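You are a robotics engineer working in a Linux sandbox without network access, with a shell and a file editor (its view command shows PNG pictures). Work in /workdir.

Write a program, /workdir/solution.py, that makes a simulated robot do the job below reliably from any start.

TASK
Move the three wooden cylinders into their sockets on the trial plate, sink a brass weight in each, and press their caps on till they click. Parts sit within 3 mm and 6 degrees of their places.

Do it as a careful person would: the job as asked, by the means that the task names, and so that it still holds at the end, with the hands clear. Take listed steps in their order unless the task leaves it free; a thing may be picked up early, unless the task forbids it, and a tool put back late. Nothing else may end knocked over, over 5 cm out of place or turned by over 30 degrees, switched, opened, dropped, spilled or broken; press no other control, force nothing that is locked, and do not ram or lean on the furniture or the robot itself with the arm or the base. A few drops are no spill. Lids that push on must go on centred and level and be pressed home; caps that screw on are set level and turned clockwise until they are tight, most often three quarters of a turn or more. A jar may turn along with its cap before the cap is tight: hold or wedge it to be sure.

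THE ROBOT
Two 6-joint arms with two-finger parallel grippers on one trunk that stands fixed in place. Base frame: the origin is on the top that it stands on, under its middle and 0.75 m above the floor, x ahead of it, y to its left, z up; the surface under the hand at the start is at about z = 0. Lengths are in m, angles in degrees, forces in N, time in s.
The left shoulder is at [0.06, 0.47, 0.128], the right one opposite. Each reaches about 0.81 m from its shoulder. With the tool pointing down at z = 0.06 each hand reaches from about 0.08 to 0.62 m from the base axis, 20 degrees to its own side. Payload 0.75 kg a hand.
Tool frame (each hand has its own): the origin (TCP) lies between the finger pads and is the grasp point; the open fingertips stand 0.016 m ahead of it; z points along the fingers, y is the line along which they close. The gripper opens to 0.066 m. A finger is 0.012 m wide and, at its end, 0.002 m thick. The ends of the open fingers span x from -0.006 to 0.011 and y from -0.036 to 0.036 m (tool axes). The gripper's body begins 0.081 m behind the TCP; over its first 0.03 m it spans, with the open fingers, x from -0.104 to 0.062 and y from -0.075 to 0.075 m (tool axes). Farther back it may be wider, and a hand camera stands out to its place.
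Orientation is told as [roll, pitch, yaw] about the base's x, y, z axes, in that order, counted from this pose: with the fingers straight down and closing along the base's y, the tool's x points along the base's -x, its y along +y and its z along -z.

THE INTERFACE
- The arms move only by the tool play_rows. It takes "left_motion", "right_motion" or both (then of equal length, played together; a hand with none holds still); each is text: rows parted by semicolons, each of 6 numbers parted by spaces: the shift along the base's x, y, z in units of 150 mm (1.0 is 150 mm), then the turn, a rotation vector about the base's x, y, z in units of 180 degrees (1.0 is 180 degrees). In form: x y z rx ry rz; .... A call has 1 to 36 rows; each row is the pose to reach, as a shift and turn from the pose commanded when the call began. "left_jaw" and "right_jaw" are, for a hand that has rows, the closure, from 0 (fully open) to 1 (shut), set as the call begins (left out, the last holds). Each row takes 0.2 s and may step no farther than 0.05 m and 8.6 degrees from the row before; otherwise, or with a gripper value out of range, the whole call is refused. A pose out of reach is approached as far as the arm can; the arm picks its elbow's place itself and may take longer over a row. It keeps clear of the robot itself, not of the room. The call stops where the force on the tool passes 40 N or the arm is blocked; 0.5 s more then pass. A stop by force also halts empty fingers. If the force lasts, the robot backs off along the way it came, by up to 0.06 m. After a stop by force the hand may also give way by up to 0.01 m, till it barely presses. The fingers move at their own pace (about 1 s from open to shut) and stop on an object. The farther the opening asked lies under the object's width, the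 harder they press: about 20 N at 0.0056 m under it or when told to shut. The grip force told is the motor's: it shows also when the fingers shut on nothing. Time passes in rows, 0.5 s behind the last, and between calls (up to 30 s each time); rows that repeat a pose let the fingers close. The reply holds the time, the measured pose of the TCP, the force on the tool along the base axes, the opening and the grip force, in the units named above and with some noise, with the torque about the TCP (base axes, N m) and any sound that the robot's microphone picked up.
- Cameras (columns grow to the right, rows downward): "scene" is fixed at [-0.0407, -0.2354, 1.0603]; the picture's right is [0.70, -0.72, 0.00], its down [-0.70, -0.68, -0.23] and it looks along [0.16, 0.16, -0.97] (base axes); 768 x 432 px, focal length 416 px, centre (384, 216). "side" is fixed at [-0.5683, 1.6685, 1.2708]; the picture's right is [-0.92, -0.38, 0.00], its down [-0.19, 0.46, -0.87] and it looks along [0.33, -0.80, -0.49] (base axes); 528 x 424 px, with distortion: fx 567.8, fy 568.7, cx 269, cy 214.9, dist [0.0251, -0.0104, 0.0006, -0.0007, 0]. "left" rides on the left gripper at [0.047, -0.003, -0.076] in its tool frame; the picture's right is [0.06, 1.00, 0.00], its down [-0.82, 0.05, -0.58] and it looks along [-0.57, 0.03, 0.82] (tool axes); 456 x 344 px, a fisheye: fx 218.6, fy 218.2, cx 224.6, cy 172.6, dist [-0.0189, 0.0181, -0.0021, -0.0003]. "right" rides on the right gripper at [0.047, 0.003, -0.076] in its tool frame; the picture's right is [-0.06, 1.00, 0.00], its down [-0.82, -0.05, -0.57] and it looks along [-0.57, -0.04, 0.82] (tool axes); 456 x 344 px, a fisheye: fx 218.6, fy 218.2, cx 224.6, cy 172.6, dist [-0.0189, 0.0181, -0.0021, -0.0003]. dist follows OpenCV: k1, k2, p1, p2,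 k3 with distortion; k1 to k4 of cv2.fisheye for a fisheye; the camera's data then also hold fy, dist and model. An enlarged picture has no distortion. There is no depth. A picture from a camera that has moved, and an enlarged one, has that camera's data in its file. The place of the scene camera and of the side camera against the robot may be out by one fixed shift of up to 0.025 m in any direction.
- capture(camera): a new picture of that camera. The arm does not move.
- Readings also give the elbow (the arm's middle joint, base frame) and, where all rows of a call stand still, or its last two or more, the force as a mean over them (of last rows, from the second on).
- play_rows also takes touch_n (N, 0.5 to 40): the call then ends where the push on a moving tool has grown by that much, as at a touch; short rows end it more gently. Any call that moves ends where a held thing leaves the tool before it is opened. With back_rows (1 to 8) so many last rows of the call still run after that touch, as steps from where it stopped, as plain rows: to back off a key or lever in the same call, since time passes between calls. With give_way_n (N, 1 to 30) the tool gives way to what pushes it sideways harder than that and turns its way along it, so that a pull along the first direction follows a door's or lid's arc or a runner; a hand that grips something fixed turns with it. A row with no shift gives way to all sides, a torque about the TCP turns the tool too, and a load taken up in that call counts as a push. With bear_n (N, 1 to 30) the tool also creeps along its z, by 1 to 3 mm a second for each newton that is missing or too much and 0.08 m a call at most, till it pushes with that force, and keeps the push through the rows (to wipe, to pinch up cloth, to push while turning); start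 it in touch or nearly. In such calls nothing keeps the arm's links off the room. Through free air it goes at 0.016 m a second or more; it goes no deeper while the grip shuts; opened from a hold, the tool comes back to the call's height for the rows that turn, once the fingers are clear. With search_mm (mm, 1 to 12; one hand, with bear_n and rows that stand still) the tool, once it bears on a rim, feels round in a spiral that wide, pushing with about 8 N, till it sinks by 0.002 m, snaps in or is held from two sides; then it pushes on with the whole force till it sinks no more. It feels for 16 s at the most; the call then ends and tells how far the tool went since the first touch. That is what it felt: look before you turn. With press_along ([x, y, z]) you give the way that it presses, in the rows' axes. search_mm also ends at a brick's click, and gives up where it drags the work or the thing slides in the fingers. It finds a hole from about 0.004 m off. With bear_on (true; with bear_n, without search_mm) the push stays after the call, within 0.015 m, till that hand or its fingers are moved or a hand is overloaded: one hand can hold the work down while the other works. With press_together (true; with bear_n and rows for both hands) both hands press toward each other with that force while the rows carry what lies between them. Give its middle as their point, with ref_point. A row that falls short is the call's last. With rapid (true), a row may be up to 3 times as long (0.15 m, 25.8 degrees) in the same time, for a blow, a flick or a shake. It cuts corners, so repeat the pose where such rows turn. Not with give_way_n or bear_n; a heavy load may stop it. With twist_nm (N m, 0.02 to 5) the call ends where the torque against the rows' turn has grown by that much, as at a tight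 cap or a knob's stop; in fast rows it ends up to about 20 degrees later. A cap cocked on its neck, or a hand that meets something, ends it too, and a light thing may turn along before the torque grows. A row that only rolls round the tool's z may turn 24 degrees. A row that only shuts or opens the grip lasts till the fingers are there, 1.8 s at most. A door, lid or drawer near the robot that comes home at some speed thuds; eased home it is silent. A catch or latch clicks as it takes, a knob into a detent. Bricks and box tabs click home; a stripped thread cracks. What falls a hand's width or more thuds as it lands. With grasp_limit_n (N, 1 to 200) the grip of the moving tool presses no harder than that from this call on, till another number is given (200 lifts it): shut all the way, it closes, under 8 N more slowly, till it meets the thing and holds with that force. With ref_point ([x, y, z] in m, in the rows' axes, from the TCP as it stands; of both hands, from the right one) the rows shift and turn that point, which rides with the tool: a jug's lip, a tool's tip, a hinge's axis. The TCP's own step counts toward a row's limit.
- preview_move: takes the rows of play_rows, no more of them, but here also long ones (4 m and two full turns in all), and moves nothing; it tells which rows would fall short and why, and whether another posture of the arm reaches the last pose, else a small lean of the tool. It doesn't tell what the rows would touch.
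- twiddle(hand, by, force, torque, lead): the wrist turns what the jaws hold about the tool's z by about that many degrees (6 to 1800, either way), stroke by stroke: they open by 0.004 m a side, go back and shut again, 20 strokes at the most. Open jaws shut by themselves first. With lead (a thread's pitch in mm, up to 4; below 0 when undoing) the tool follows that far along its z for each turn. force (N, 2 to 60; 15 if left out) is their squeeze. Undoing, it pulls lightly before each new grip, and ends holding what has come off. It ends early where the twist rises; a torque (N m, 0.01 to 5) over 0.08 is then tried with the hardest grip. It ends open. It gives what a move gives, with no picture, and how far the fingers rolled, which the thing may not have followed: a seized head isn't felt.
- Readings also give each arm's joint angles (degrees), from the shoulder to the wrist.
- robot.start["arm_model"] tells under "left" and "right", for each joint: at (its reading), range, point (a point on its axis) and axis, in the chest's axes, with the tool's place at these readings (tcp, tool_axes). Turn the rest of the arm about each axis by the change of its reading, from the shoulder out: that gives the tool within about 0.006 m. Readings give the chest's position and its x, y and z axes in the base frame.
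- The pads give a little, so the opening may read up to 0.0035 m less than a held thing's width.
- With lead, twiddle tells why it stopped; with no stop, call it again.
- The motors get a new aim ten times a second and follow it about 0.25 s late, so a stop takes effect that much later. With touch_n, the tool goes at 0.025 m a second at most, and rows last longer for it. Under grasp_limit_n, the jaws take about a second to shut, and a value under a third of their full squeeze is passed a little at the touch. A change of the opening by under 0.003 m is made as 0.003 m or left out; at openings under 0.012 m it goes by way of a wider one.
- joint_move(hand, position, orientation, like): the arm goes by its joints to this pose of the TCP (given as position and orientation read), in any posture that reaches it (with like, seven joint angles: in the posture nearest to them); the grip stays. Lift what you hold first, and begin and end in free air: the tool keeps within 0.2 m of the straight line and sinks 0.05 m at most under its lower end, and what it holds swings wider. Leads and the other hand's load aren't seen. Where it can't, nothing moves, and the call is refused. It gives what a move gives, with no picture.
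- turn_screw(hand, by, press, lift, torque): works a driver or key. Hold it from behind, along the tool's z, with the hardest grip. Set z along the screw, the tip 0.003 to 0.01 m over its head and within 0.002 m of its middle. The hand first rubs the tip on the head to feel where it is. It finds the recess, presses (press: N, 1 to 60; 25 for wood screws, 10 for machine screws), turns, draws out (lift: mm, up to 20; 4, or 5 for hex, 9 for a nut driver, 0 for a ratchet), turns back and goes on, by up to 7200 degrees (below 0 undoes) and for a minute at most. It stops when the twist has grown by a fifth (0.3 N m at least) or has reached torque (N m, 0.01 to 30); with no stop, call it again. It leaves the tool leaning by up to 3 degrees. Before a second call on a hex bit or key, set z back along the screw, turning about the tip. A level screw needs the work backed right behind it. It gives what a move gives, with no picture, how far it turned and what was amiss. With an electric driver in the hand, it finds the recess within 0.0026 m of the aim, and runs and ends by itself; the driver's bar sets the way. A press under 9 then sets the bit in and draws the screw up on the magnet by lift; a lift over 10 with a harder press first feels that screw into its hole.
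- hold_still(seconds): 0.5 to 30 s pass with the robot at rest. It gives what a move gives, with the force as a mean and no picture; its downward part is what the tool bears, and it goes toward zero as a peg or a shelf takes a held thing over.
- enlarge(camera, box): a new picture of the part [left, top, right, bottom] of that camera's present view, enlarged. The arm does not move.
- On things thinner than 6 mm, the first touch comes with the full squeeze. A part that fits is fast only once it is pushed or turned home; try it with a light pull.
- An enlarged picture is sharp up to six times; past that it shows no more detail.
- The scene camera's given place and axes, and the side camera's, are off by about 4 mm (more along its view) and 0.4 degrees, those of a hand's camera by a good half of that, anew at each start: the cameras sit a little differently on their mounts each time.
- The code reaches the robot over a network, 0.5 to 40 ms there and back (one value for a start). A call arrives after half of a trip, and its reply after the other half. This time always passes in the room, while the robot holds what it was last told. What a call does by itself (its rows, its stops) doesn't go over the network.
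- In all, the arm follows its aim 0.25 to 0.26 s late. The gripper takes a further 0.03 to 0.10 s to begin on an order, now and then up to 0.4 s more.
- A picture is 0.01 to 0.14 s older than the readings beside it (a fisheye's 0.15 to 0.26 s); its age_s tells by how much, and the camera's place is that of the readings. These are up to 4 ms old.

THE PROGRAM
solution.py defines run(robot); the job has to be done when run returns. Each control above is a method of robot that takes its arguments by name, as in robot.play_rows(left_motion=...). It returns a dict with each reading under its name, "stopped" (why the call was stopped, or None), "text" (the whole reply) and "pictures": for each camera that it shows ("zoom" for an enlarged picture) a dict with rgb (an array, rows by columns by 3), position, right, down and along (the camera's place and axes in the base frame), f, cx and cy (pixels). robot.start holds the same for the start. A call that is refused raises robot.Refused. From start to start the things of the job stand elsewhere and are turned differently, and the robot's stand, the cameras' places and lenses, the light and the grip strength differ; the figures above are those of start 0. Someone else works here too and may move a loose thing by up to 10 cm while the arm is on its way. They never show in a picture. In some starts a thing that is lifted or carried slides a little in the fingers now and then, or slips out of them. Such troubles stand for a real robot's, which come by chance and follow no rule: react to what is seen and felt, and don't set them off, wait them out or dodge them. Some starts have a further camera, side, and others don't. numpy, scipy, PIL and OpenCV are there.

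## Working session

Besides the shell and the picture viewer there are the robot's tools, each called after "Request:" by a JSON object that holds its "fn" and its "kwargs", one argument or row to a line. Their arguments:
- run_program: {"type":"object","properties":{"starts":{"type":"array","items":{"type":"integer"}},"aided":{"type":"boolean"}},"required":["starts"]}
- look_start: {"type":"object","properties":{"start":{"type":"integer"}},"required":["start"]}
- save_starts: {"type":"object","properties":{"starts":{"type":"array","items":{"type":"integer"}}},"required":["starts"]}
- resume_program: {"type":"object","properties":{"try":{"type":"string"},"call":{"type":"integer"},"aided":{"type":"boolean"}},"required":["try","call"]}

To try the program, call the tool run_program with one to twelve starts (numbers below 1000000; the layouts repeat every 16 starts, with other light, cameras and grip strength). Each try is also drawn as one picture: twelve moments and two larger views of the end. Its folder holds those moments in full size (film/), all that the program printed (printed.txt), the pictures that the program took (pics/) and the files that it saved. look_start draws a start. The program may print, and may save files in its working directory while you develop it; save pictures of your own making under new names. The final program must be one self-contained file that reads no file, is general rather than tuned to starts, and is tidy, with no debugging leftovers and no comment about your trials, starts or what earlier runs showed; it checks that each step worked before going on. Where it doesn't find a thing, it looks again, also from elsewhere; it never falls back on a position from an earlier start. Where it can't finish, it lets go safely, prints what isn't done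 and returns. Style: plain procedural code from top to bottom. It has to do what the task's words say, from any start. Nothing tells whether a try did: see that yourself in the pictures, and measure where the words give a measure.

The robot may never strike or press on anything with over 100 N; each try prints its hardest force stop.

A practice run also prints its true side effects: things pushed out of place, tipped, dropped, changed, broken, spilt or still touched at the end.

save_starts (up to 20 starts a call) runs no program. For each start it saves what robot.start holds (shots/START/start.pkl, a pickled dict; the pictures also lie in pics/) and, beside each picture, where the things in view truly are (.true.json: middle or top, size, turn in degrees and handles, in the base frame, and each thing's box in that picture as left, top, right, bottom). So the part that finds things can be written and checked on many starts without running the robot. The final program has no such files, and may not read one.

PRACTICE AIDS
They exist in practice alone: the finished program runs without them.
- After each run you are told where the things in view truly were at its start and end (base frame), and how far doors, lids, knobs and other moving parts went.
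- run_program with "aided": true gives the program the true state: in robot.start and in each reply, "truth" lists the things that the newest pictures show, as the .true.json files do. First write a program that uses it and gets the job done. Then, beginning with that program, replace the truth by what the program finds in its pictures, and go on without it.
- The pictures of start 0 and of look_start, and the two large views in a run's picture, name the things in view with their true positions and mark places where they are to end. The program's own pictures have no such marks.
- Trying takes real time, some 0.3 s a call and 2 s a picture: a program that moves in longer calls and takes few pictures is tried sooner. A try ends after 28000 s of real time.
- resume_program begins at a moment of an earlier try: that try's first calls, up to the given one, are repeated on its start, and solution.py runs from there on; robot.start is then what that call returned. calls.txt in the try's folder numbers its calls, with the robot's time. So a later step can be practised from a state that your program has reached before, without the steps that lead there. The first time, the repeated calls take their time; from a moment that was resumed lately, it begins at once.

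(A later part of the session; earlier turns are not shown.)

```bash
cd /workdir && cat src/60_planning.py src/65_choosing.py
```

```text
# ---------------------------------------------------------------- keeping clear of things
# A stance places the tool from its shoulder: bearing, distance, height, twist from the bearing, forward tilt.

# Balls that cover the gripper, in tool axes: x, y, z, radius, and the share of the opening that adds to y.
HAND_BALLS = np.array(
    [(x, y, -88, 20, 0) for x in (-10, 10) for y in (-62, -21, 21, 62)]
    + [(-104, 0, -118, 35, 0), (-60, 0, -122, 24, 0), (49, 0, -88, 18, 0), (0, 0, -128, 42, 0), (0, 0, -165, 42, 0)]
    + [(x, side * y, z, radius, side * 500) for side in (-1, 1)
       for x, y, z, radius in ((3, 2, 11, 6), (2, 4, -3, 10), (1, 9, -24, 17), (0, 16, -54, 26))]) * MM
AMPLE = 0.03
WALL_FROM_PLATE, LEFT_BOUND = 0.645, 0.72
ELBOW_CRANK = np.array([0, -11.2, 0, 0, 0, 0]) * DEG
MAST = [((0, 0, 0), (0, 0, 0.04), 0.052), ((0, 0, 0), (0, 0, 0.11), 0.042), ((0, 0, 0.07), (-0.22, 0, 0.68), 0.035),
        ((-0.13, -0.075, 0.7), (-0.13, 0.035, 0.7), 0.048)]


def stance_tool(hand, stance):
    bearing, distance, height, twist, tilt = np.moveaxis(stance, -1, 0)
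    x, y, _ = SHOULDER[hand]
    return pose(np.stack([x + distance * np.cos(bearing), y + distance * np.sin(bearing), height], -1),
                about("z", bearing + twist) @ about("y", -tilt) @ TOOL_DOWN)


def tool_stance(hand, tool):
    x, y, _ = tool[:3, 3] - SHOULDER[hand]
    bearing = np.arctan2(y, x)
    rot = about("z", -bearing) @ tool[:3, :3] @ TOOL_DOWN
    return np.array([bearing, np.hypot(x, y), tool[2, 3], np.arctan2(-rot[0, 1], rot[1, 1]),
                     np.arctan2(rot[2, 0], rot[2, 2])])


def arm_balls(hand, tools, opening, load=()):
    """The centres and radii of balls that cover an arm and its load at each of the tool's poses."""
    local = np.vstack([HAND_BALLS, *load])
    points = local[:, :3] + np.outer(local[:, 4] * opening, (0, 1, 0))
    joints = inverse(hand, tools)
    elbow, crank = elbow_place(hand, joints)[:, None], elbow_place(hand, joints + ELBOW_CRANK)[:, None]
    centres = [points @ tools[:, :3, :3].transpose(0, 2, 1) + tools[:, None, :3, 3],
               elbow + np.linspace(0, 1, 6)[:, None] * (wrist_place(tools)[:, None] - elbow),
               crank + np.array([[0], [0.25], [0.5], [0.75]]) * (SHOULDER[hand] - crank)]
    return np.concatenate(centres, 1), np.r_[local[:, 3], np.array([55, 50, 40, 40, 45, 45, 52, 40, 40, 50]) * MM], joints


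def load_balls(part, grip):
    """Balls, in tool axes, that cover a held part."""
    radius, height = part["radius"], part["height"]
    levels = np.linspace(0.45 * radius, height - 0.45 * radius, int(height / radius / 1.2) + 1)
    return [(*carry(grip, level * UP), 1.1 * radius, 0) for level in levels]


def make_obstacles(job, hand, parts):
    """What an arm has to keep off: posts (foot, head, radius), the planes round the leaflet, and a floor."""
    other = HANDS[hand == "left"]
    posts = [*MAST, (SHOULDER[hand] * [1, 1, 0], SHOULDER[hand] * [1, 1, 0.2], 0.11),
             (SHOULDER[other] * [1, 1, 0], SHOULDER[other] + 0.5 * UP, 0.11),
             (SHOULDER[other] + (0.2, 0, 0.17), SHOULDER[other] + (0.2, 0, 0.5), 0.13)]
    for size in range(3):
        foot = socket_place(job["plate"], size) * [1, 1, 0]
        posts.append((foot, foot + SOCKET_TOP * UP, RADIUS["tube"][size] + SOCKET_PLAY + SOCKET_WALL))
    posts += [(part["pose"][:3, 3], carry(part["pose"], part["height"] * UP), part["radius"]) for part in parts]
    feet, heads, radii = (np.array(column, float) for column in zip(*posts))
    planes = LEAFLET["planes"] @ np.linalg.inv(job["leaflet"])
    return {"middle": (feet + heads) / 2, "axis": unit(heads - feet), "half": np.linalg.norm(heads - feet, axis=1) / 2,
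            "radius": radii, "planes": planes, "floor": 0.0, "wall": job["plate"]["pose"][1, 3] - WALL_FROM_PLATE}


def make_blockers(job):
    """Rough models of all that may hide a part: the leaflet, the mast and both arms."""
    posts, things = list(MAST), [{"kind": "leaflet", "pose": job["leaflet"], "solids": [LEAFLET]}]
    for hand, arm in job["arms"].items():
        tool, foot = true_tool(arm), SHOULDER[hand] * [1, 1, 0]
        crank, elbow = (elbow_place(hand, arm["joints"] + bend) for bend in (ELBOW_CRANK, 0))
        body = carry(tool, np.array([(0, 0, -90), (0, -76, -88), (0, 76, -88), (0, 0, -118), (-127, 0, -118)]) * MM)
        posts += [(foot, foot + 0.02 * UP, 0.1), (foot, SHOULDER[hand], 0.06), (SHOULDER[hand], crank, 0.035),
                  (crank, elbow, 0.06), (elbow, wrist_place(tool), 0.045), (wrist_place(tool), body[0], 0.042),
                  (*body[1:3], 0.028), (*body[3:], 0.03)]
        things.append(dict(make_fingers(tool, arm["opening"]), in_hand=False))
    return things + [make_post(*post) for post in posts]


def socket_place(plate, size):
    return carry(plate["pose"], np.array([0, (1 - size) * SOCKET_PITCH, PLATE_TOP]))


def distance_to(obstacles, points):
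    """How far points lie from the nearest post or the leaflet."""
    flat = points.reshape(-1, 3).astype(np.float32)
    middle, axis, half, radius = (obstacles[key].astype(np.float32) for key in ("middle", "axis", "half", "radius"))
    along = axis @ flat.T - (axis * middle).sum(1)[:, None]
    square = (flat ** 2).sum(1) - 2 * middle @ flat.T + (middle ** 2).sum(1)[:, None]
    side, end = np.sqrt(np.maximum(square - along ** 2, 0)) - radius[:, None], abs(along) - half[:, None]
    posts = np.sqrt(np.maximum(side, 0) ** 2 + np.maximum(end, 0) ** 2) + np.minimum(np.maximum(side, end), 0)
    leaflet = (obstacles["planes"][:, :3] @ flat.T + obstacles["planes"][:, 3:]).max(0)
    return np.minimum(posts.min(0), leaflet).reshape(points.shape[:-1])


def clearance(hand, tools, opening, load, obstacles):
    """The room that the arm has at each of the tool's poses; below zero if it touches or cannot reach."""
    centres, radii, joints = arm_balls(hand, tools, opening, load)
    sides = np.minimum(centres[..., 1] - obstacles["wall"], LEFT_BOUND - centres[..., 1] + (centres[..., 2] > 0.3))
    room = np.minimum(distance_to(obstacles, centres), sides)
    count = len(HAND_BALLS) + len(load)
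    own = np.linalg.norm((centres[:, :count] - SHOULDER[hand])[..., :2], axis=-1) - 0.07
    floor = centres[:, :count, 2] - obstacles["floor"] + np.where(radii[:count] < 0.011, AMPLE, 0.005)
    room[:, :count] = np.minimum(room[:, :count], np.minimum(own, floor))
    slack = np.minimum(0.2 * np.minimum(joints - JOINT_RANGE[0], JOINT_RANGE[1] - joints).min(1),
                       LONGEST_REACH - np.linalg.norm(wrist_place(tools) - SHOULDER[hand], axis=1))
    return np.minimum((room - radii).min(1), 3 * slack)


def plan_path(hand, start, goal, opening, load, obstacles):
    """A smooth way between two poses of the tool, as poses, and the room that the arm has at each."""
    ends = np.array([tool_stance(hand, start), tool_stance(hand, goal)])
    scale = np.array([0.35, 1, 1, 0.08, 0.15])
    knots, line = np.r_[0, 0, 0, 1, 2, 3, 3, 3] / 3, ends[0] + np.array([[0], [1], [3], [5], [6]]) / 6 * np.diff(ends, axis=0)
    end_room = clearance(hand, stance_tool(hand, ends), opening, load, obstacles)

    def judge(points, count):
        stances = BSpline(knots, np.eye(5), 2)(np.linspace(0, 1, count)) @ points
        tools = stance_tool(hand, stances)
        room = clearance(hand, tools.reshape(-1, 4, 4), opening, load, obstacles).reshape(-1, count)
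        from_ends = np.linalg.norm((stances[:, :, None] - ends) * scale, axis=-1)
        lack = np.maximum(np.minimum((end_room + 0.3 * from_ends).min(2), 1.5 * AMPLE) - room, 0)
        length = np.sqrt(((np.diff(stances, axis=1) * scale) ** 2).sum((1, 2)) * count)
        return length + 20 * lack.max(1) + 30 * lack.mean(1), tools, room

    chance = np.random.default_rng(0)
    best, best_cost = line, np.inf
    for lift in (0.03, 0.12, 0.06):
        mean = line + np.outer((0, 1, 1, 1, 0), (0, 0, lift, 0, 0))
        width = np.outer((0, 1, 1, 1, 0), 0.05 / scale)
        for _ in range(7):
            trials = mean + width * chance.standard_normal((100, 5, 5))
            trials[0], trials[1] = mean, best
            costs = judge(trials, 28)[0]
            if costs.min() < best_cost:
                best, best_cost = trials[costs.argmin()], costs.min()
            chosen = trials[np.argsort(costs)[:12]]
            mean, width = chosen.mean(0), 0.3 * width + 0.7 * chosen.std(0)
        _, tools, room = judge(best[None], 80)
        if room.min() > min(AMPLE, *end_room) - 3 * MM:
            break
    return tools[0], room[0]


# ---------------------------------------------------------------- choosing how to carry a part

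PAD = np.array([0.003, 0.0, 0.011])
GRASP_DEPTH = {"tube": 0.032, "weight": 0.017, "cap": 0.018}
MOUTH = {"tube": SOCKET_TOP - PLATE_TOP, "weight": BORE_DEPTH, "cap": NECK_HEIGHT}
GATE = dict(MOUTH, cap=NECK_HEIGHT + HEIGHT["weight"][0] - BORE_DEPTH)
HEADROOM = 0.036
STEEPEST_TILT = {"tube": (20, 25, 30), "weight": (30, 30, 30), "cap": (30, 30, 30)}
RELAY_COST, LEAST_ROOM = 0.012, -0.004
TWISTS = np.arange(-150, 151, 10) * DEG


def grips_for(part):
    """The poses, in tool axes, in which a part may be held: near its upper end, or by its middle if it lies."""
    depth, height = GRASP_DEPTH[part["kind"]], part["height"]
    if is_lying(part["pose"]):
        tilts = np.arange(50, 111, 10) if part["kind"] == "tube" else np.arange(40, 141, 10)
        tilts, level = np.r_[tilts, tilts - 180], height / 2
    elif is_upright(part["pose"]):
        tilts, level = np.r_[0:46:5, -10, -20], height - depth
    else:
        tilts, level = 180 + np.r_[-40, -30, 30:61:10], depth
    return [pose(PAD - rot[2] * level, rot.T) for rot in about("y", -tilts * DEG) @ TOOL_DOWN]


def wide_opening(part):
    return min(2 * part["radius"] + 0.022, FULL_OPENING)


def holding_tool(frame, grip, spin):
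    """The pose of a tool that holds a part at the pose frame, for one spin about its axis or an array of them."""
    return frame @ pose(np.zeros((*np.shape(spin), 3)), about("z", spin)) @ np.linalg.inv(grip)


def lift_of(part, frame, grip, seated):
    """How far over a hold the hand comes and goes."""
    level = (PAD - grip[:3, 3]) @ grip[:3, 2]
    depth = part["radius"] if is_lying(frame) else part["height"] - level if is_upright(frame) else level
    return HEADROOM + max(depth, GATE[part["kind"]] * seated)


def best_hold(hand, part, frame, grip, obstacles, seated):
    """The merit and the spin of the roomiest way to take or leave a part at the pose frame."""
    twists, ahead = (np.array([0, np.pi]), UP) if is_lying(frame) else (TWISTS, frame[:3, 3] - SHOULDER[hand])
    (x, y), across = ahead @ frame[:3, :2], grip[1, :2]
    spins = np.arctan2(y, x) + twists - np.arctan2(-across[0], across[1]) + np.pi * (frame[2, 2] < 0)
    column = np.repeat(holding_tool(frame, grip, spins)[None], 3, 0)
    column[..., 2, 3] += np.array([[0], [0.5], [1]]) * lift_of(part, frame, grip, seated)
    room = clearance(hand, column.reshape(-1, 4, 4), wide_opening(part), (), obstacles).reshape(3, -1).min(0)
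    merit = np.minimum(room, AMPLE) - 0.001 * abs(twists * frame[2, 2])
    return merit.max(), spins[merit.argmax()]


def find_part(job, kind, size):
    return next((part for part in job["parts"] if (part["kind"], part["size"]) == (kind, size)), None)


def host_of(job, part):
    """The thing that takes the part."""
    return job["plate"] if part["kind"] == "tube" else find_part(job, "tube", part["size"])


def seat_place(part, host):
    """Where the part's foot is when it is home in or on its host."""
    if part["kind"] == "tube":
        return socket_place(host, part["size"])
    return carry(host["pose"], (host["height"] - MOUTH[part["kind"]]) * UP)


def at_seat(job, part):
    return np.linalg.norm((middle_of(part) - seat_place(part, host_of(job, part)))[:2]) < 0.02


def obstacles_round(job, hand, part, seated):
    """What the hand has to keep off while it holds this part on the table or at its seat."""
    return make_obstacles(job, hand, [other for other in job["parts"] if other["size"] != part["size"]
                                      or other["kind"] != part["kind"] and not (seated and other.get("placed"))])


def free_spots(job, part):
    """Bare spots of the table round the plate, each with the distance to the nearest thing."""
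    spots = table_grid((0.26, 0), 0.18, 0.3, 0.01)
    posts = distance_to(obstacles_round(job, "left", part, False), spots + 0.01 * UP)
    room = np.minimum(posts, off_plate(job["plate"], spots) + 0.01)
    enough = 0.06 + (part["radius"] if is_upright(part["pose"]) else part["height"] / 2)
    merit = np.where(room > part["radius"] + 0.025, np.minimum(room, enough) - 0.05 * abs(spots[:, 1]), -1)
    return [(spots[n], room[n], 0.03 * (enough - merit[n])) for n in peaks(spots, merit, 0.05, 0, 30)]


def distrust(part, grips):
    """What counts against each hand with each of these grips for being like one that has failed on this part."""
    cost = np.zeros((len(HANDS), len(grips)))
    for hand, grip in part.get("failed", ()):
        cost[HANDS.index(hand)] += 3 * MM * (1 + (np.array(grips)[:, :3, 2] @ grip[:3, 2] > np.cos(7 * DEG)))
    return cost


def choose_way(job, part):
    """How best to carry a part: its merit, the least room on the whole way home, the hand, the grip, and the pose
    on the table to leave the part in if it cannot go to its seat at once ("relay")."""
    obstacles = {key: obstacles_round(job, key[0], part, key[1]) for key in product(HANDS, (False, True))}

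    def rooms(frame, grips, seated=False, wanted=None):
        return np.array([[best_hold(hand, part, frame, grip, obstacles[hand, seated], seated)[0]
                          if wanted is None or wanted[side, n] else -1 for n, grip in enumerate(grips)]
                         for side, hand in enumerate(HANDS)])

    def way_from(frame, stages):
        """The best way from the pose frame, straight to the seat or to the beginning of one of the ways stages."""
        grips = grips_for(dict(part, pose=frame))
        taking = rooms(frame, grips, at_seat(job, dict(part, pose=frame)))
        strain = 0.012 * abs(abs(np.array(grips)[:, 0, 2]) - 0.17) * is_upright(frame) + distrust(part, grips)
        room = np.minimum(taking[:, :seating.shape[1]], seating) if is_upright(frame) else taking - 1
        options = [(room - strain[:, :room.shape[1]], room, None)]
        for stage in stages if taking.max() > LEAST_ROOM else ():
            room = np.minimum(taking, rooms(stage["pose"], grips, wanted=taking > LEAST_ROOM))
            merit = 0.8 * np.minimum(room - strain, stage["merit"]) + 0.1 * (room - strain + stage["merit"])
            options.append((merit - RELAY_COST - stage["penalty"], np.minimum(room, stage["room"]), stage["pose"]))
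        merit, room, relay = max(options, key=lambda option: option[0].max())
        best = np.unravel_index(merit.argmax(), merit.shape)
        return {"part": part, "pose": frame, "merit": merit[best], "room": room[best], "hand": HANDS[best[0]],
                "grip": grips[best[1]], "relay": relay}

    def best_way(stages):
        either_way_up = part["kind"] == "weight" and is_lying(part["pose"])
        frames = [part["pose"], end_for_end(part)["pose"]][:1 + either_way_up]
        return max((way_from(frame, stages) for frame in frames), key=lambda way: way["merit"])

    steep_grips = grips_for(dict(part, pose=np.eye(4)))[:STEEPEST_TILT[part["kind"]][part["size"]] // 5 + 1]
    seating = rooms(pose(seat_place(part, host_of(job, part))), steep_grips, True)
    way = best_way([])
    if way["merit"] < AMPLE - RELAY_COST:
        spots = free_spots(job, part)
        standing = [dict(way_from(pose(spot), []), penalty=penalty) for spot, _, penalty in spots]
        way = best_way(standing)
        if way["room"] < RELAY_COST and not is_upright(part["pose"]):
            headings = pose(np.zeros((12, 3)), about("z", np.arange(12) * np.pi / 6)) @ rest_poses(part["kind"], part["size"], True)[0]
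            lying = [dict(way_from(pose(spot) @ heading, [stage]), penalty=0) for (spot, room, _), stage in zip(spots, standing)
                     if room > part["height"] / 2 + 0.015 and stage["room"] > 0 for heading in headings]
            way = best_way(standing + sorted(lying, key=lambda stage: -stage["merit"])[:40])
    return way
```

```bash
cd /workdir && cat src/70_looking.py
```

```text
# ---------------------------------------------------------------- looking and mapping

PARKED = np.array([0.0, 0.22, 0.32, 0.0, 0.0])
VANTAGES = np.array([(50, 0.3, 0.3, 0, -10), (90, 0.26, 0.3, 0, -10), (60, 0.36, 0.29, 140, 0), (10, 0.3, 0.3, 0, -15)])
SCREWED_DOWN, SEATED = spread(0.05, 0.05, 0.02, 0.02), spread(1, 0.05, 0.02, 0.5)
LOOSE, IN_FINGERS = spread(4, 0.05, 0.02, 3), spread(3, 3, 2, 2)
REACHES = (0.05, 0.03, 0.02, 0.012, 0.008)
SURE = 0.55
LEAST_CREDIT = {"tube": 0.55, "weight": 0.55, "cap": 0.68}
WORST_ERROR = (0.05, 15 * DEG)


def name_of(kind, size):
    return f"{SIZES[size]} {'cylinder' if kind == 'tube' else kind}"


def surround(place, radius, low, high):
    """Points round an upright cylinder."""
    return np.vstack([place + radius * circle(12) + z * UP for z in (low, high)])


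def missing_parts(job, kinds=RADIUS):
    return [(kind, size) for kind in kinds for size in range(3) if not find_part(job, kind, size)]


def forget(job, part):
    """Take a part off the map. It may have fallen over, and the scene camera may have been wrong about it."""
    job["parts"] = [other for other in job["parts"] if other is not part]
    job["lost"].add((part["kind"], part["size"]))
    job["disproved"].append(part)


def travel(job, arm, goal):
    """Take the tool to a true pose on a way that is clear of everything."""
    hand, held = arm["hand"], arm["held"]
    obstacles = make_obstacles(job, hand, [part for part in job["parts"] if part is not held])
    obstacles["floor"] = max((HEIGHT["tube"][size] + 0.015 for _, size in missing_parts(job, ["tube"])), default=0)
    load = load_balls(held, arm["grip"]) if held else ()
    tools, room = plan_path(hand, true_tool(arm), goal, arm["opening"], load, obstacles)
    note(f"travel {arm['hand']} to {goal[:3, 3].round(3)} room {(room[[0, room.argmin(), -1]] * 1e3).round()}")  #DEV
    if room.min() < min(room[0], 0) - 4 * MM:
        raise RuntimeError(f"there is no clear way for the {hand} arm")
    follow(arm, tools, BRISK)


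def park(job, arm):
    goal = stance_tool(arm["hand"], PARKED)
    if np.linalg.norm(gap(true_tool(arm), goal)[:3]) > 1.5 * AMPLE:
        travel(job, arm, goal)


def use_arm(job, hand):
    """Park the other arm and give this one."""
    park(job, job["arms"][HANDS[hand == "left"]])
    return job["arms"][hand]


def withdraw(job, hand):
    """Park an arm before anything is known: up, back along itself, and round."""
    arm = job["arms"][hand]
    start = tool_stance(hand, true_tool(arm))
    risen = np.array([start[0], start[1] - 0.04, max(start[2], 0.25), *start[3:]])
    drawn = np.array([0.9 * start[0], 0.26, 0.31, *(0.7 * start[3:])])
    stances = np.vstack([np.linspace(a, b, 8) for a, b in ((start, risen), (risen, drawn), (drawn, PARKED))])
    follow(arm, stance_tool(hand, stances), BRISK)


def locate(job, arm, views, doubt):
    """Fit a hand's camera and copies of the plate and the parts to its views, with this doubt about the arm."""
    tool, slopes = true_tool(arm), np.c_[joint_slopes(arm, arm["mount"]), np.eye(6, 2)]
    camera = expected = tool @ arm["mount"]
    before = after = slopes @ doubt @ slopes.T + spread(0.5, 0.5, 0.1, 0.1)
    copies = [dict(thing, shown=0, support=0.0, seen=None, in_hand=thing is arm["held"])
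              for thing in (job["plate"], *job["parts"])]
    things, freedom, resting = [], {"camera": before}, []
    for thing in copies:
        outline = surround(np.zeros(3), thing.get("radius", 0.1) + 0.02, 0, thing.get("height", 0))
        if thing["in_hand"] or pixels(views[0], camera, carry(thing["pose"], outline))[1].any():
            at_rest = SCREWED_DOWN if thing["kind"] == "plate" else SEATED if thing.get("placed") else LOOSE
            freedom[len(things)] = IN_FINGERS if thing["in_hand"] else at_rest
            resting += [len(things)] * (not thing["in_hand"])
            things.append(thing)
    things.append(make_fingers(tool, arm["opening"]))
    reach = min(2 * np.sqrt(np.trace(before[3:, 3:]) + np.trace(before[:3, :3]) / 0.2 ** 2), 14 * DEG)
    if reach > 2 * DEG and resting:
        aimed = aim(views[0], camera, things, resting, reach)
        for thing in things:
            if thing["in_hand"]:
                thing["pose"] = aimed @ np.linalg.inv(camera) @ thing["pose"]
        camera = aimed
    if len(freedom) > 1:
        camera, after = fit(views, camera, things, freedom, REACHES, head_start=gap(expected, camera))
    error = gap(forward(arm["hand"], arm["joints"]), camera @ np.linalg.inv(arm["mount"]))
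    if any(np.linalg.norm(error.reshape(2, 3), axis=1) > WORST_ERROR):
        for number in resting:
            things[number]["support"] = 0.0
    gain = doubt @ slopes.T @ np.linalg.inv(before)
    return {"camera": camera, "copies": copies, "things": things,
            "shift": np.r_[gain[6:] @ gap(expected, camera), 0], "doubt": doubt - gain @ (before - after) @ gain.T,
            "shown": sum(things[n]["shown"] for n in resting),
            "found": sum(things[n]["shown"] * things[n]["support"] for n in resting)}


def refit_held(views, camera, part, things, tool):
    """Where a held part fits poorly, try whether it has slid or swung between the fingers."""
    others, start = [thing for thing in things if thing is not part], part["pose"]
    hinge = tool @ pose(PAD)
    for swung, slid in product((0, -15, 15, -30, 30), (0, 7, 14, 21, 28, -7)):
        if part["support"] > (SURE if swung else 0.85) or part["shown"] < 20:
            break
        frame = hinge @ pose((0, 0, 0), about("y", swung * DEG)) @ np.linalg.inv(hinge) @ start @ pose(-slid * MM * UP)
        trial = dict(part, pose=frame)
        fit(views, camera, [trial, *others], {0: IN_FINGERS}, REACHES)
        if trial["support"] > part["support"] + 0.08 and trial["shown"] >= 20:
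            part.update(trial)


def look(job, arm, detail=None):
    """Fit what the hand's camera shows, with an enlarged view of the points detail, and give the whole view.

    This corrects the arm's pose and the grip; the plate and each part get their fitted copy as "seen".
    """
    tool, held = true_tool(arm), arm["held"]
    views = [take_view(job["robot"], arm["hand"])]
    if detail is not None:
        views.append(take_zoom(job["robot"], views[0], tool @ arm["mount"], detail))
    if held:
        held["pose"] = tool @ arm["grip"]
    best = locate(job, arm, views, arm["doubt"])
    if best["found"] < SURE * best["shown"]:
        anew = locate(job, arm, views, FIRST_DOUBT)
        if anew["found"] > 1.3 * best["found"] and anew["copies"][0]["support"] * anew["copies"][0]["shown"] > 20:
            best = anew
    for thing, copy in zip((job["plate"], *job["parts"]), best["copies"]):
        thing["seen"] = copy
    seen_tool = best["camera"] @ np.linalg.inv(arm["mount"])
    if best["found"] > max(15, 0.3 * best["shown"]):
        arm.update(shift=arm["shift"] + best["shift"], doubt=best["doubt"])
        arm["offsets"] = arm["offsets"] + joints_for(arm, seen_tool) - arm["joints"]
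    if held:
        refit_held(views, best["camera"], held["seen"], best["things"], seen_tool)
        if held["seen"]["support"] > 0.4:
            arm["grip"] = np.linalg.inv(seen_tool) @ held["seen"]["pose"]
    note_look(job, arm, views, best["camera"], best["things"], 0, tool)  #DEV
    return views[0]


def all_but(job, kind, size):
    """All that a picture may show besides this part."""
    return [job["plate"], *make_blockers(job), *(part for part in job["parts"] if (part["kind"], part["size"]) != (kind, size))]


def is_astray(job, view, camera, kind, size):
    """Whether a part is missing, or is loose and not where the view should show it."""
    part = find_part(job, kind, size)
    if part is None or "placed" in part or any(arm["held"] is part for arm in job["arms"].values()):
        return part is None
    visible, filled = presence(view, camera, part, all_but(job, kind, size))
    return visible > 0.7 and filled < 0.2


def identify(job, view, camera, kind, sizes, place):
    """The part of this kind that an enlarged view shows near a place, or None."""
    fallen = [size for size in sizes if (kind, size) in job["lost"] or find_part(job, kind, size)]
    height = HEIGHT[kind][0]
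    zoom = take_zoom(job["robot"], view, camera, surround(place, 0.045 + 0.4 * height * bool(fallen), 0, height))
    places, best, best_credit = ground(job["plate"], place, 0.03, 0.03, 0.002), None, LEAST_CREDIT[kind]
    text = ""  #DEV
    for size, lying in [*product(sizes, [False]), *product(fallen, [True])]:
        others = all_but(job, kind, size)
        for part in fit_loose(zoom, camera, others, kind, size, places, lying, size in fallen):
            visible, filled = presence(zoom, camera, part, others)
            credit = part["support"] * ramp(visible, 0, 0.6) * ramp(filled, 0, 0.6)
            text += f" {size}{'U' if is_upright(part['pose']) else 'L' if lying else 'D'}:{part['support']:.2f},{visible:.1f},{filled:.1f}" * int(part["support"] > 0.5)  #DEV
            if credit > best_credit:
                best, best_credit = part, credit
    note(f"spot {kind} {place[:2].round(3)} {view['name']} {best_credit * bool(best):.2f}{text}")  #DEV
    return best


def is_disproved(job, part):
    return any(other["kind"] == part["kind"] and np.linalg.norm(middle_of(other) - middle_of(part)) < 0.01
               for other in job["disproved"])


def spot_parts(job, view, camera):
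    """Seek the parts that are astray in a view, and enter them in the map."""
    eye = camera[:3, 3]
    places = ground(job["plate"], job["plate"]["pose"][:3, 3] - (0.04, 0, 0), 0.36, 0.6, 0.003)
    for kind in RADIUS:
        sizes = [size for size in range(3) if is_astray(job, view, camera, kind, size)]
        for lying in (False, True):
            sought = [size for size in sizes if not lying or (kind, size) in job["lost"] or find_part(job, kind, size)]
            if not sought:
                break
            merit = np.max([outline_merits(view, camera, kind, size, places, lying).max(0) for size in sought], axis=0)
            likely, merit = places[merit > 0.35], merit[merit > 0.35]
            sights = likely + UP * (RADIUS[kind][1] if lying else 0.6 * HEIGHT[kind][2]) - eye
            depth, _, face = cast(all_but(job, kind, sought[0]), eye, unit(sights))
            merit *= (depth > np.linalg.norm(sights, axis=1)) & ~np.isin(face, LOOK_ALIKES[kind])
            for n in peaks(likely, merit, 0.025, 0, 4 + 2 * len(sizes)):
                part = sizes and identify(job, view, camera, kind, sizes, likely[n])
                if part and not (view["name"] == "scene" and is_disproved(job, part)):
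                    sizes.remove(part["size"])
                    job["parts"] = [other for other in job["parts"] if other is not find_part(job, kind, part["size"])] + [part]


def survey(job):
    spot_parts(job, take_view(job["robot"], "scene"), job["scene"])


def look_round(job, arm):
    """Look for missing parts with a hand's camera, and then with the scene camera."""
    view = look(job, arm)
    spot_parts(job, view, true_tool(arm) @ arm["mount"])
    if missing_parts(job):
        survey(job)


def search(job, kinds):
    """Look from one place after another while a part of these kinds is missing."""
    for hand in HANDS:
        if missing_parts(job, kinds):
            use_arm(job, hand)
            survey(job)
    for vantage, hand in product(VANTAGES, HANDS):
        if missing_parts(job, kinds):
            arm, inward = use_arm(job, hand), -np.sign(SHOULDER[hand][1]) * DEG
            set_opening(arm, FULL_OPENING)
            travel(job, arm, stance_tool(hand, vantage * (inward, 1, 1, inward, DEG)))
            look_round(job, arm)


def peek_for_plate(robot, arm):
    """Swing a parked arm in, high over the table, and back; give the plate if its camera showed it."""
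    stances = np.linspace(PARKED, PARKED - np.sign(SHOULDER[arm["hand"]][1]) * np.array([65 * DEG, 0, 0, 0, 0]), 12)
    path = stance_tool(arm["hand"], stances)
    follow(arm, path, BRISK)
    plate = spot_plate(take_view(robot, arm["hand"]), true_tool(arm) @ arm["mount"])
    follow(arm, path[::-1], BRISK)
    return plate


def map_table(job):
    """Find the plate, the leaflet and the parts with the scene camera."""
    robot = job["robot"]
    view, camera = take_view(robot, "scene"), camera_pose(robot.start["pictures"]["scene"])
    plate = spot_plate(view, camera)
    for arm in job["arms"].values():
        plate = plate or peek_for_plate(robot, arm)
    if plate is None:
        raise RuntimeError("the trial plate is not in sight")
    zoom = take_zoom(robot, view, camera, carry(plate["pose"], 1.15 * plate["solids"][0]["corners"]))
    camera, _ = fit([zoom], camera, [plate], {"camera": spread(0.01, 15, 0.01, 0.01), 0: spread(20, 0.01, 0.01, 5)},
                    (0.012, 0.008, 0.005, 0.003, 0.002), 0.005)
    leaflet = spot_leaflet(view, camera)
    note(f"plate {plate['pose'][:3, 3].round(3)} {plate['support']:.2f} leaflet {None if leaflet is None else leaflet[:3, 3].round(3)}")  #DEV
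    if leaflet is None:
        leaflet = plate["pose"] @ pose((0.13, 0, 0))
    job.update(plate=plate, leaflet=leaflet, scene=camera)
    spot_parts(job, view, camera)


def get_bearings(job, hand):
    """Look at the plate from above, to learn the arm's offsets and how its camera sits toward the fingers.

    The map, which shares the scene camera's error, is shifted to suit the first arm.
    """
    arm = use_arm(job, hand)
    stance = tool_stance(hand, pose(job["plate"]["pose"][:3, 3]))
    travel(job, arm, stance_tool(hand, np.array([stance[0], stance[1] - 0.16, 0.26, 0, 0])))
    for _ in range(2):
        arm["doubt"] = FIRST_DOUBT
        view = look(job, arm)
    if job["plate"]["seen"]["support"] < 0.4:
        raise RuntimeError(f"the {hand} hand's camera does not show the plate")
    camera, fingers = true_tool(arm) @ arm["mount"], make_fingers(true_tool(arm), arm["opening"])
    fit([view], camera, [fingers], {0: spread(3, 3, 0.15, 0.15)}, (0.08, *REACHES))
    note(f"fingers {fingers['support']:.2f} {fingers['shown']} {(gap(arm['mount'], np.linalg.inv(fingers['pose']) @ camera) * 1e3).round(1)}")  #DEV
    if fingers["support"] > 0.4:
        arm["mount"] = np.linalg.inv(fingers["pose"]) @ camera
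    arm["offsets"] = arm["offsets"] + joints_for(arm, camera @ np.linalg.inv(arm["mount"])) - arm["joints"]
    if hand == HANDS[0]:
        shift = gap(true_tool(arm), forward(hand, arm["joints"]))[:3] * [1, 1, 0]
        note(f"shift {shift.round(4)}")  #DEV
        for thing in (job["plate"], *job["parts"]):
            thing["pose"] = pose(shift) @ thing["pose"]
        job.update(leaflet=pose(shift) @ job["leaflet"], scene=pose(shift) @ job["scene"])
        arm["shift"] = arm["shift"] + shift
    if missing_parts(job):
        look_round(job, arm)
```

```bash
cd /workdir && cat src/80_job.py dev/wrap.py dev/x_drop.py
```

```text
# ---------------------------------------------------------------- handling the parts

TIP = np.array([0.003, 0.0, 0.016])
HIGH_HOVER, LOW_HOVER = 0.011, 0.005
PUSH_STEP, HARDEST_PUSH = 5, 28


def pick_up(job, arm, part, grip):
    """Take a part in this grip and lift it."""
    name = name_of(part["kind"], part["size"])
    seated = at_seat(job, part)
    _, spin = best_hold(arm["hand"], part, part["pose"], grip, obstacles_round(job, arm["hand"], part, seated), seated)
    lift = lift_of(part, part["pose"], grip, seated)
    set_opening(arm, wide_opening(part))
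    travel(job, arm, raised(holding_tool(part["pose"], grip, spin), lift))
    heights, height = [lift - HEADROOM + HIGH_HOVER + (TIP - PAD)[2], 0], None
    for attempt in range(8):
        look(job, arm)
        if part["seen"]["support"] < (SURE if height is None else 0.4):
            raise RuntimeError(f"the {name} is not where it was")
        part["pose"] = part["seen"]["pose"]
        goal = holding_tool(part["pose"], grip, spin)
        off = gap(true_tool(arm), raised(goal, height or 0))
        note(f"  pick off {(off / np.repeat([MM, DEG], 3)).round(1)}")  #DEV
        if height is None or max(np.hypot(*off[:2]), abs(off[2])) < (3 + attempt / 2) * MM:
            if not heights:
                break
            height = heights.pop(0)
        settle(arm, raised(goal, height), 3 * MM)
    else:
        raise RuntimeError(f"the hand does not get to the {name}")
    trim(arm, PAD, carry(goal, PAD), 0.7 * MM)
    grip = np.linalg.inv(true_tool(arm)) @ part["pose"]
    set_opening(arm, 0)
    note(f"  opening {arm['opening']} for {2 * part['radius']}")  #DEV
    if not -0.004 < arm["opening"] - 2 * part["radius"] < 0.002:
        raise RuntimeError(f"the fingers have not closed on the {name}")
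    arm.update(held=part, grip=grip, source=None if seated else part["pose"], clicked=False)
    move(arm, raised(true_tool(arm), lift), CALM)
    look(job, arm)


def sight_seat(job, arm, detail):
    """Look again, and give the place of the held part's seat as seen."""
    part = arm["held"]
    host = host_of(job, part)
    mouth = seat_place(part, host) + MOUTH[part["kind"]] * UP
    look(job, arm, surround(mouth, part["radius"] + 0.014, -0.015, 0.06) if detail else None)
    if host["seen"]["support"] < 0.4:
        raise RuntimeError(f"the seat of the {name_of(part['kind'], part['size'])} does not show")
    return seat_place(part, host["seen"])


def hover(job, arm, spin, place, height):
    """Hold the part upright with its foot this high over its seat's place, and give that place as last seen."""
    for attempt in range(6):
        settle(arm, holding_tool(pose(place + height * UP), arm["grip"], spin), 2.5 * MM)
        trim(arm, arm["grip"][:3, 3], place, 1.5 * MM)
        place = sight_seat(job, arm, True)
        held = true_tool(arm) @ arm["grip"]
        off, lean = held[:3, 3] - place - height * UP, np.hypot(*held[:2, 2])
        note(f"  hover {height * 1e3:.0f} off {(off * 1e3).round(1)} lean {lean / DEG:.1f}")  #DEV
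        if arm["clicked"] or max(np.hypot(*off[:2]) / (3 * MM), abs(off[2]) / (4 * MM), lean / (2 * DEG)) < 1 + attempt / 8:
            return place
    raise RuntimeError(f"the {arm['hand']} hand does not come to rest over its place")


def enter(job, arm, spin, place):
    """Bring the held part's foot through the mouth of its seat, and give the seat's place as last seen."""
    kind = arm["held"]["kind"]
    for aside in (np.zeros(3), np.zeros(3), *(1.5 * MM * circle(4))):
        place = hover(job, arm, spin, place, MOUTH[kind] + LOW_HOVER)
        foot = arm["grip"][:3, 3]
        trim(arm, foot, place + aside, 0.5 * MM)
        entered = lower(arm, (carry(true_tool(arm), foot) - place)[2] - MOUTH[kind] + 4 * MM)
        note(f"  lower {entered} {((carry(true_tool(arm), foot) - place - MOUTH[kind] * UP) * 1e3).round(1)}")  #DEV
        if entered or arm["clicked"]:
            return place
    raise RuntimeError(f"the {name_of(kind, arm['held']['size'])} does not go into its seat")


def press(arm, local, place):
    """Push a point, given in tool axes, down over a place, harder step by step and one step past the cap's click."""
    lowest = carry(true_tool(arm), local)[2] - 8 * MM
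    for _ in range(8):
        clicked = arm["clicked"]
        give = -PUSH_STEP * joint_slopes(arm, pose(local))[2] / JOINT_STIFFNESS
        step_joints(arm, give + 0.7 * wrist_change(arm, local, place)[0], 2)
        note(f"  push {arm['push']}: {((carry(true_tool(arm), local) - place) * 1e3).round(1)} lead {(lead(arm) / DEG).round(1)}")  #DEV
        if clicked or arm["push"] > HARDEST_PUSH or carry(true_tool(arm), local)[2] < lowest:
            break


def carry_over(job, arm, frame, seated):
    """Carry the held part to a height over the pose frame, and give the spin that the hand has there."""
    hand, part = arm["hand"], arm["held"]
    _, spin = best_hold(hand, part, frame, arm["grip"], obstacles_round(job, hand, part, seated), seated)
    travel(job, arm, raised(holding_tool(frame, arm["grip"], spin), lift_of(part, frame, arm["grip"], seated)))
    return spin


def put_on_table(job, arm, frame):
    """Bring the held part to rest on the table at the pose frame."""
    spin = carry_over(job, arm, frame, False)
    for height in (HEADROOM, HIGH_HOVER, LOW_HOVER):
        look(job, arm)
        settle(arm, raised(holding_tool(frame, arm["grip"], spin), height), 4 * MM)
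    lower(arm, LOW_HOVER + 0.015)


def put_in_seat(job, arm):
    """Bring the held part into its seat: a tube to the bottom, a weight as far as the fingers go, a cap till it clicks."""
    part, kind = arm["held"], arm["held"]["kind"]
    spin = carry_over(job, arm, pose(seat_place(part, host_of(job, part))), True)
    place = hover(job, arm, spin, sight_seat(job, arm, False), GATE[kind] + HIGH_HOVER)
    place = enter(job, arm, spin, place)
    foot = arm["grip"][:3, 3]
    under_fingers = (TIP - foot) @ arm["grip"][:3, 2] - 3 * MM
    height = max(MOUTH[kind] - under_fingers, 0) if kind == "weight" else 2 * MM
    move(arm, holding_tool(pose(place + height * UP), arm["grip"], spin), GENTLE, True)
    trim(arm, foot, place, 2 * MM)
    note(f"  down {((carry(true_tool(arm), foot) - place) * 1e3).round(1)} for {height * 1e3:.0f}")  #DEV
    if kind != "weight":
        lower(arm, 0.012)
    if kind == "cap":
        press(arm, foot, place)


def set_down(job, arm, relay):
    """Leave the held part on the table at the pose relay, or without one in its seat."""
    if relay is None:
        put_in_seat(job, arm)
    else:
        put_on_table(job, arm, relay)
    step_joints(arm, -lead(arm), 2)
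    let_go(job, arm, arm["held"])


def press_from_above(arm, cap):
    """Press a cap that lies on its cylinder with the shut fingertips."""
    start, top = true_tool(arm), carry(cap["seen"]["pose"], cap["height"] * UP)
    set_opening(arm, 0)
    settle(arm, pose(top + 0.012 * UP - start[:3, :3] @ TIP, start[:3, :3]), 3 * MM)
    trim(arm, TIP, top, 1 * MM)
    lower(arm, 0.02)
    press(arm, TIP, top)
    step_joints(arm, -lead(arm), 2)
    move(arm, start, CALM)


def resting_pose(job, part):
    """The pose that a part is expected to come to when it is let go."""
    if at_seat(job, part):
        return pose(seat_place(part, host_of(job, part)))
    rot = part["pose"][:3, :3]
    axis = unit(rot[:, 2] * ([1, 1, 0] if is_lying(part["pose"]) else UP))
    middle = middle_of(part) * [1, 1, 0] + UP * (part["radius"] if is_lying(part["pose"]) else part["height"] / 2)
    middle[2] += PLATE_TOP * (off_plate(job["plate"], middle) < 0)
    return pose(middle - axis * part["height"] / 2, swing(rot[:, 2], axis) @ rot)


def find_perched(job, view, camera, part):
    """The fit of a part that has come to rest on the rim of its seat, or None."""
    seat, others = seat_place(part, host_of(job, part)), all_but(job, part["kind"], part["size"])
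    trials = [dict(part, pose=pose(seat + aside + (GATE[part["kind"]] - depth) * UP))
              for aside in (0, *(0.008 * circle(6))) for depth in (0, 0.012)]
    for trial in trials:
        fit([view], camera, [trial, *others], {0: spread(4, 4, 5, 1)}, REACHES)
    best = max(trials, key=lambda trial: trial["support"] * (trial["shown"] > 30))
    note(f"  perched {best['support']:.2f} {((best['pose'][:3, 3] - seat) * 1e3).round(1)}")  #DEV
    return best if best["support"] > 0.7 else None


def let_go(job, arm, part):
    """Open the fingers, rise, and see whether the part is home or rests under the hand; else it counts as lost."""
    if arm["held"]:
        part["pose"] = resting_pose(job, dict(part, pose=true_tool(arm) @ arm["grip"]))
    arm["held"], seated = None, at_seat(job, part)
    set_opening(arm, wide_opening(part))
    top = middle_of(part) + UP * (part["radius"] if is_lying(part["pose"]) else part["height"] / 2)
    move(arm, raised(true_tool(arm), max(top[2] + HEADROOM - carry(true_tool(arm), TIP)[2], 0)), CALM)
    detail = surround(top, 0.04, -0.04, 0.01) if seated else None
    view = look(job, arm, detail)
    if seated and part["kind"] == "cap" and not arm["clicked"] and is_home(job, part, 5 * MM):
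        press_from_above(arm, part)
        set_opening(arm, wide_opening(part))
        look(job, arm, detail)
    note(f"  left: seated {seated} support {part['seen']['support']:.2f} home {is_home(job, part, 3 * MM)} clicked {arm['clicked']}")  #DEV
    if is_home(job, part, 3 * MM):
        part.update(placed=True, clicked=arm["clicked"], pose=resting_pose(job, part))
        job["troubles"] = 0
        return
    camera = true_tool(arm) @ arm["mount"]
    if seated:
        found = find_perched(job, view, camera, part)
    elif (part["kind"], part["size"]) in job["lost"] or part["seen"]["support"] < 0.7:
        found = identify(job, view, camera, part["kind"], [part["size"]], middle_of(part) * [1, 1, 0])
    else:
        found = part["seen"]
    if found:
        part["pose"] = found["pose"]
    else:
        forget(job, part)
        look_round(job, arm)


def is_home(job, part, near):
    """Whether the last look showed the part this near to its seat."""
    off = part["seen"]["pose"][:3, 3] - seat_place(part, host_of(job, part)["seen"])
    return part["seen"]["support"] > SURE and np.linalg.norm(off) < near


def recover(job, way):
    """After a trouble on a way: put the part back if it is still held, and get the hand clear of it."""
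    arm, part = job["arms"][way["hand"]], way["part"]
    slipped = arm["held"] and arm["opening"] < part["radius"]
    if not slipped:
        part["failed"] = [*part.get("failed", ()), (way["hand"], way["grip"])]
    if arm["held"] and not slipped and not arm["clicked"]:
        move(arm, raised(true_tool(arm), HEADROOM), CALM)
        set_down(job, arm, arm["source"])
    elif part is find_part(job, part["kind"], part["size"]):
        let_go(job, arm, part)


def carry_next(job, kind):
    """Move one loose part of this kind, the easiest to get at, to its seat or to where it can get there from."""
    if not unplaced(job, kind):
        return
    survey(job)
    search(job, [kind])
    ways = [choose_way(job, part) for part in job["parts"] if part["kind"] == kind and "placed" not in part]
    if not ways:
        job["disproved"].clear()
        raise RuntimeError(f"the {name_of(*missing_parts(job, [kind])[0])} is nowhere to be seen")
    way = max(ways, key=lambda way: way["merit"] - 2 * MM * way["part"]["size"])
    part = way["part"]
    note(f"== {name_of(kind, part['size'])} {way['hand']} tilt {np.arctan2(-way['grip'][0, 2], -way['grip'][2, 2]) / DEG:.0f} room {way['room'] * 1e3:.0f} from {middle_of(part).round(3)} {way['pose'][:3, 2].round(1)} relay {None if way['relay'] is None else (way['relay'][:3, 3].round(3), way['relay'][:3, 2].round(1))}")  #DEV
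    if way["room"] < LEAST_ROOM:
        forget(job, part)
        raise RuntimeError(f"the {name_of(kind, part['size'])} is out of reach")
    arm = use_arm(job, way["hand"])
    job["busy"], part["pose"] = way, way["pose"]
    pick_up(job, arm, part, way["grip"])
    survey(job)
    set_down(job, arm, way["relay"])
    job["busy"] = None


# ---------------------------------------------------------------- the job

MOST_TROUBLES = 10


def unplaced(job, kind):
    return [size for size in range(3) if "placed" not in (find_part(job, kind, size) or {})]


def persist(job, step, *arguments):
    """Do a step of the job; after a trouble, clear that up and begin the step anew."""
    while True:
        try:
            if job["busy"]:
                recover(job, job["busy"])
                job["busy"] = None
            return step(job, *arguments)
        except (RuntimeError, job["robot"].Refused) as trouble:
            print(f"Trouble: {trouble}")
            note(f"TROUBLE {trouble}")  #DEV
            job["troubles"] += 1
            if job["troubles"] > MOST_TROUBLES:
                raise


def clear_hand(job, arm):
    """Park an arm; what it still holds is first lowered until it rests, and let go."""
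    if arm["held"]:
        while lower(arm, 0.02):
            pass
        step_joints(arm, -lead(arm), 2)
        let_go(job, arm, arm["held"])
    park(job, arm)


def report(job):
    undone = [f"the {name_of(kind, size)} is not in its place" for kind in RADIUS for size in unplaced(job, kind)]
    undone += [f"the {name_of('cap', part['size'])} has not clicked" for part in job["parts"]
               if part["kind"] == "cap" and "placed" in part and not part["clicked"]]
    print("Not done: " + "; ".join(undone) if undone else "All three cylinders are in their sockets, weighted and capped.")


def run(robot):
    arms = {hand: make_arm(robot, hand) for hand in HANDS}
    job = {"robot": robot, "arms": arms, "parts": [], "lost": set(), "disproved": [], "busy": None, "troubles": 0}
    with suppress(RuntimeError, robot.Refused):
        for hand in HANDS:
            persist(job, withdraw, hand)
        persist(job, map_table)
        for hand in HANDS:
            persist(job, get_bearings, hand)
        persist(job, search, RADIUS)
        note_map(job)  #DEV
        for kind in RADIUS:
            while unplaced(job, kind):
                persist(job, carry_next, kind)
    job["busy"] = None
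    for arm in arms.values() if "plate" in job else ():
        with suppress(RuntimeError, robot.Refused):
            persist(job, clear_hand, arm)
    report(job)


# ================================================================ development wrapper
import pickle, time, traceback, types, copy
LOG, NOTES, SNAPS, CLOCK = [], [], [], [0.0]
KN={'tall wooden cylinder':('tube',0),'medium wooden cylinder':('tube',1),'short wooden cylinder':('tube',2),'large brass weight':('weight',0),'medium brass weight':('weight',1),'small brass weight':('weight',2),'large cylinder cap':('cap',0),'medium cylinder cap':('cap',1),'small cylinder cap':('cap',2)}
np.set_printoptions(suppress=True, linewidth=200, legacy='1.25')
TRUTH = {}

def note(text):
    NOTES.append(f"[{len(LOG) - 1} {CLOCK[0]:.0f}s] {text}")

def note_look(job, arm, views, camera, things, reach, tool):
    g = gap(tool, true_tool(arm))
    text = f"   look {(g[:3] * 1e3).round(1)} {(g[3:] / DEG).round(1)} " + " ".join(
        f"{t['kind'][0]}{t.get('size', '')}:{t['support']:.2f}/{t['shown']}" for t in things if t.get('shown', 0) > 0)
    if arm["held"]:
        p, G = arm["held"], arm["grip"]
        text += f" grip {(carry(G, (p['height'] - GRASP_DEPTH[p['kind']]) * UP) * 1e3).round(1)} {(np.arcsin(G[:2, 2]) / DEG).round(1)}"
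    note(text)
    SNAPS.append(("fitted", len(LOG) - len(views), len(views), camera, [dict(t, seen=None) for t in things]))

def note_map(job):
    note("map " + " ".join(f"{p['kind'][0]}{p['size']}{((p['pose'][:2, 3] - (TRUTH[p['kind'], p['size']]['centre'][:2] if (p['kind'], p['size']) in TRUTH else 0)) * 1e3).round()}" for p in job["parts"]) + f" missing {missing_parts(job)}")

def _log(name, k, r):
    r2 = dict(r)
    r2["pictures"] = {c: dict(p, rgb=cv2.imencode(".png", p["rgb"])[1]) for c, p in r.get("pictures", {}).items()}
    LOG.append((name, k, r2))
    CLOCK[0] = r.get("time", CLOCK[0])
    for t in r.get("truth", []):
        TRUTH[KN.get(t["name"], t["name"])] = t
    if r.get("stopped"):
        note(f"STOPPED {r['stopped']}")
    extra = [l for l in r["text"].split("\n") if not l.startswith(("time", "left", "right", "chest", "taken", "stopped", "stops so far", "hardest press"))]
    if extra and name not in ("capture", "enlarge"):
        note("TEXT " + " | ".join(extra)[:300])

def _snap(f):
    def g(job, *a, **k):
        SNAPS.append((f.__name__, len(LOG), copy.deepcopy((job, a, k), {id(job["robot"]): None})))
        return f(job, *a, **k)
    return g

for _n in ("look", "identify", "spot_parts", "travel", "choose_way"):
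    globals()[_n] = _snap(globals()[_n])

_play = play
def play(arm, commands, *a, **k):
    r = _play(arm, commands, *a, **k)
    SNAPS.append(("play", len(LOG) - 1, arm["hand"], inverse(arm["hand"], np.array(commands)), arm["joints"], arm["sense"], arm["sag"], arm["offsets"], arm["held"] and (arm["held"]["kind"], arm["held"]["size"])))
    return r

_run = run
def run(robot):
    def method(name):
        def f(**k):
            r = getattr(robot, name)(**k)
            _log(name, k, r)
            return r
        return f
    proxy = types.SimpleNamespace(start=robot.start, Refused=robot.Refused, **{n: method(n) for n in ("play_rows", "capture", "enlarge", "hold_still", "preview_move", "joint_move")})
    _log("start", {}, robot.start)
    t0, c0 = time.time(), time.process_time()
    try:
        _run(proxy)
    except Exception:
        note(traceback.format_exc())
        print(traceback.format_exc()[-300:])
    note(f"END real {time.time() - t0:.0f} cpu {time.process_time() - c0:.0f}")
    print(NOTES[-1])
    open("notes.txt", "w").write("\n".join(NOTES) + "\n")
    pickle.dump(SNAPS, open("snaps.pkl", "wb"))
    for i in range(0, len(LOG), 100):
        pickle.dump(LOG[i:i + 100], open(f"log{i // 100:02d}.pkl", "wb"))


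DROP = {"rng": None, "done": set(), "plan": None}
_follow = follow
def follow(arm, poses, pace, in_touch=False):
    if DROP["rng"] is None:
        DROP["rng"] = rng = np.random.default_rng(int(abs(arm["robot"].start["pictures"]["scene"]["position"][0]) * 1e4))
        keys = [(k, s) for k in RADIUS for s in range(3)]
        DROP["plan"] = {(k, int(rng.integers(3))): rng.choice(["tilt", "travel"] if k != "tube" else ["tilt", "tilt", "travel"]) for k in RADIUS}
        note(f"plan {DROP['plan']}")
    part, rng = arm["held"], DROP["rng"]
    key = part and (part["kind"], part["size"])
    how = DROP["plan"].get(key)
    if how == "tilt" and pace is CALM:
        _follow(arm, poses, pace)
        a = rng.uniform(0, 6.28)
        DROP["plan"].pop(key)
        move(arm, nudge(true_tool(arm), np.array([0, 0, 0, np.cos(a), np.sin(a), 0]) * (12 if key[0] == "tube" else 22) * DEG), CALM)
    elif how == "travel" and pace is BRISK:
        DROP["plan"].pop(key)
        _follow(arm, poses[:int(len(poses) * rng.uniform(0.2, 1.0))], pace)
    else:
        return _follow(arm, poses, pace, in_touch)
    note(f"== DROP {key} {how} at {true_tool(arm)[:3, 3].round(3)}")
    play(arm, [arm["command"]], min(arm["opening"] + 0.008, FULL_OPENING))
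    play(arm, [arm["command"]], 0)
    raise RuntimeError("test drop")
```

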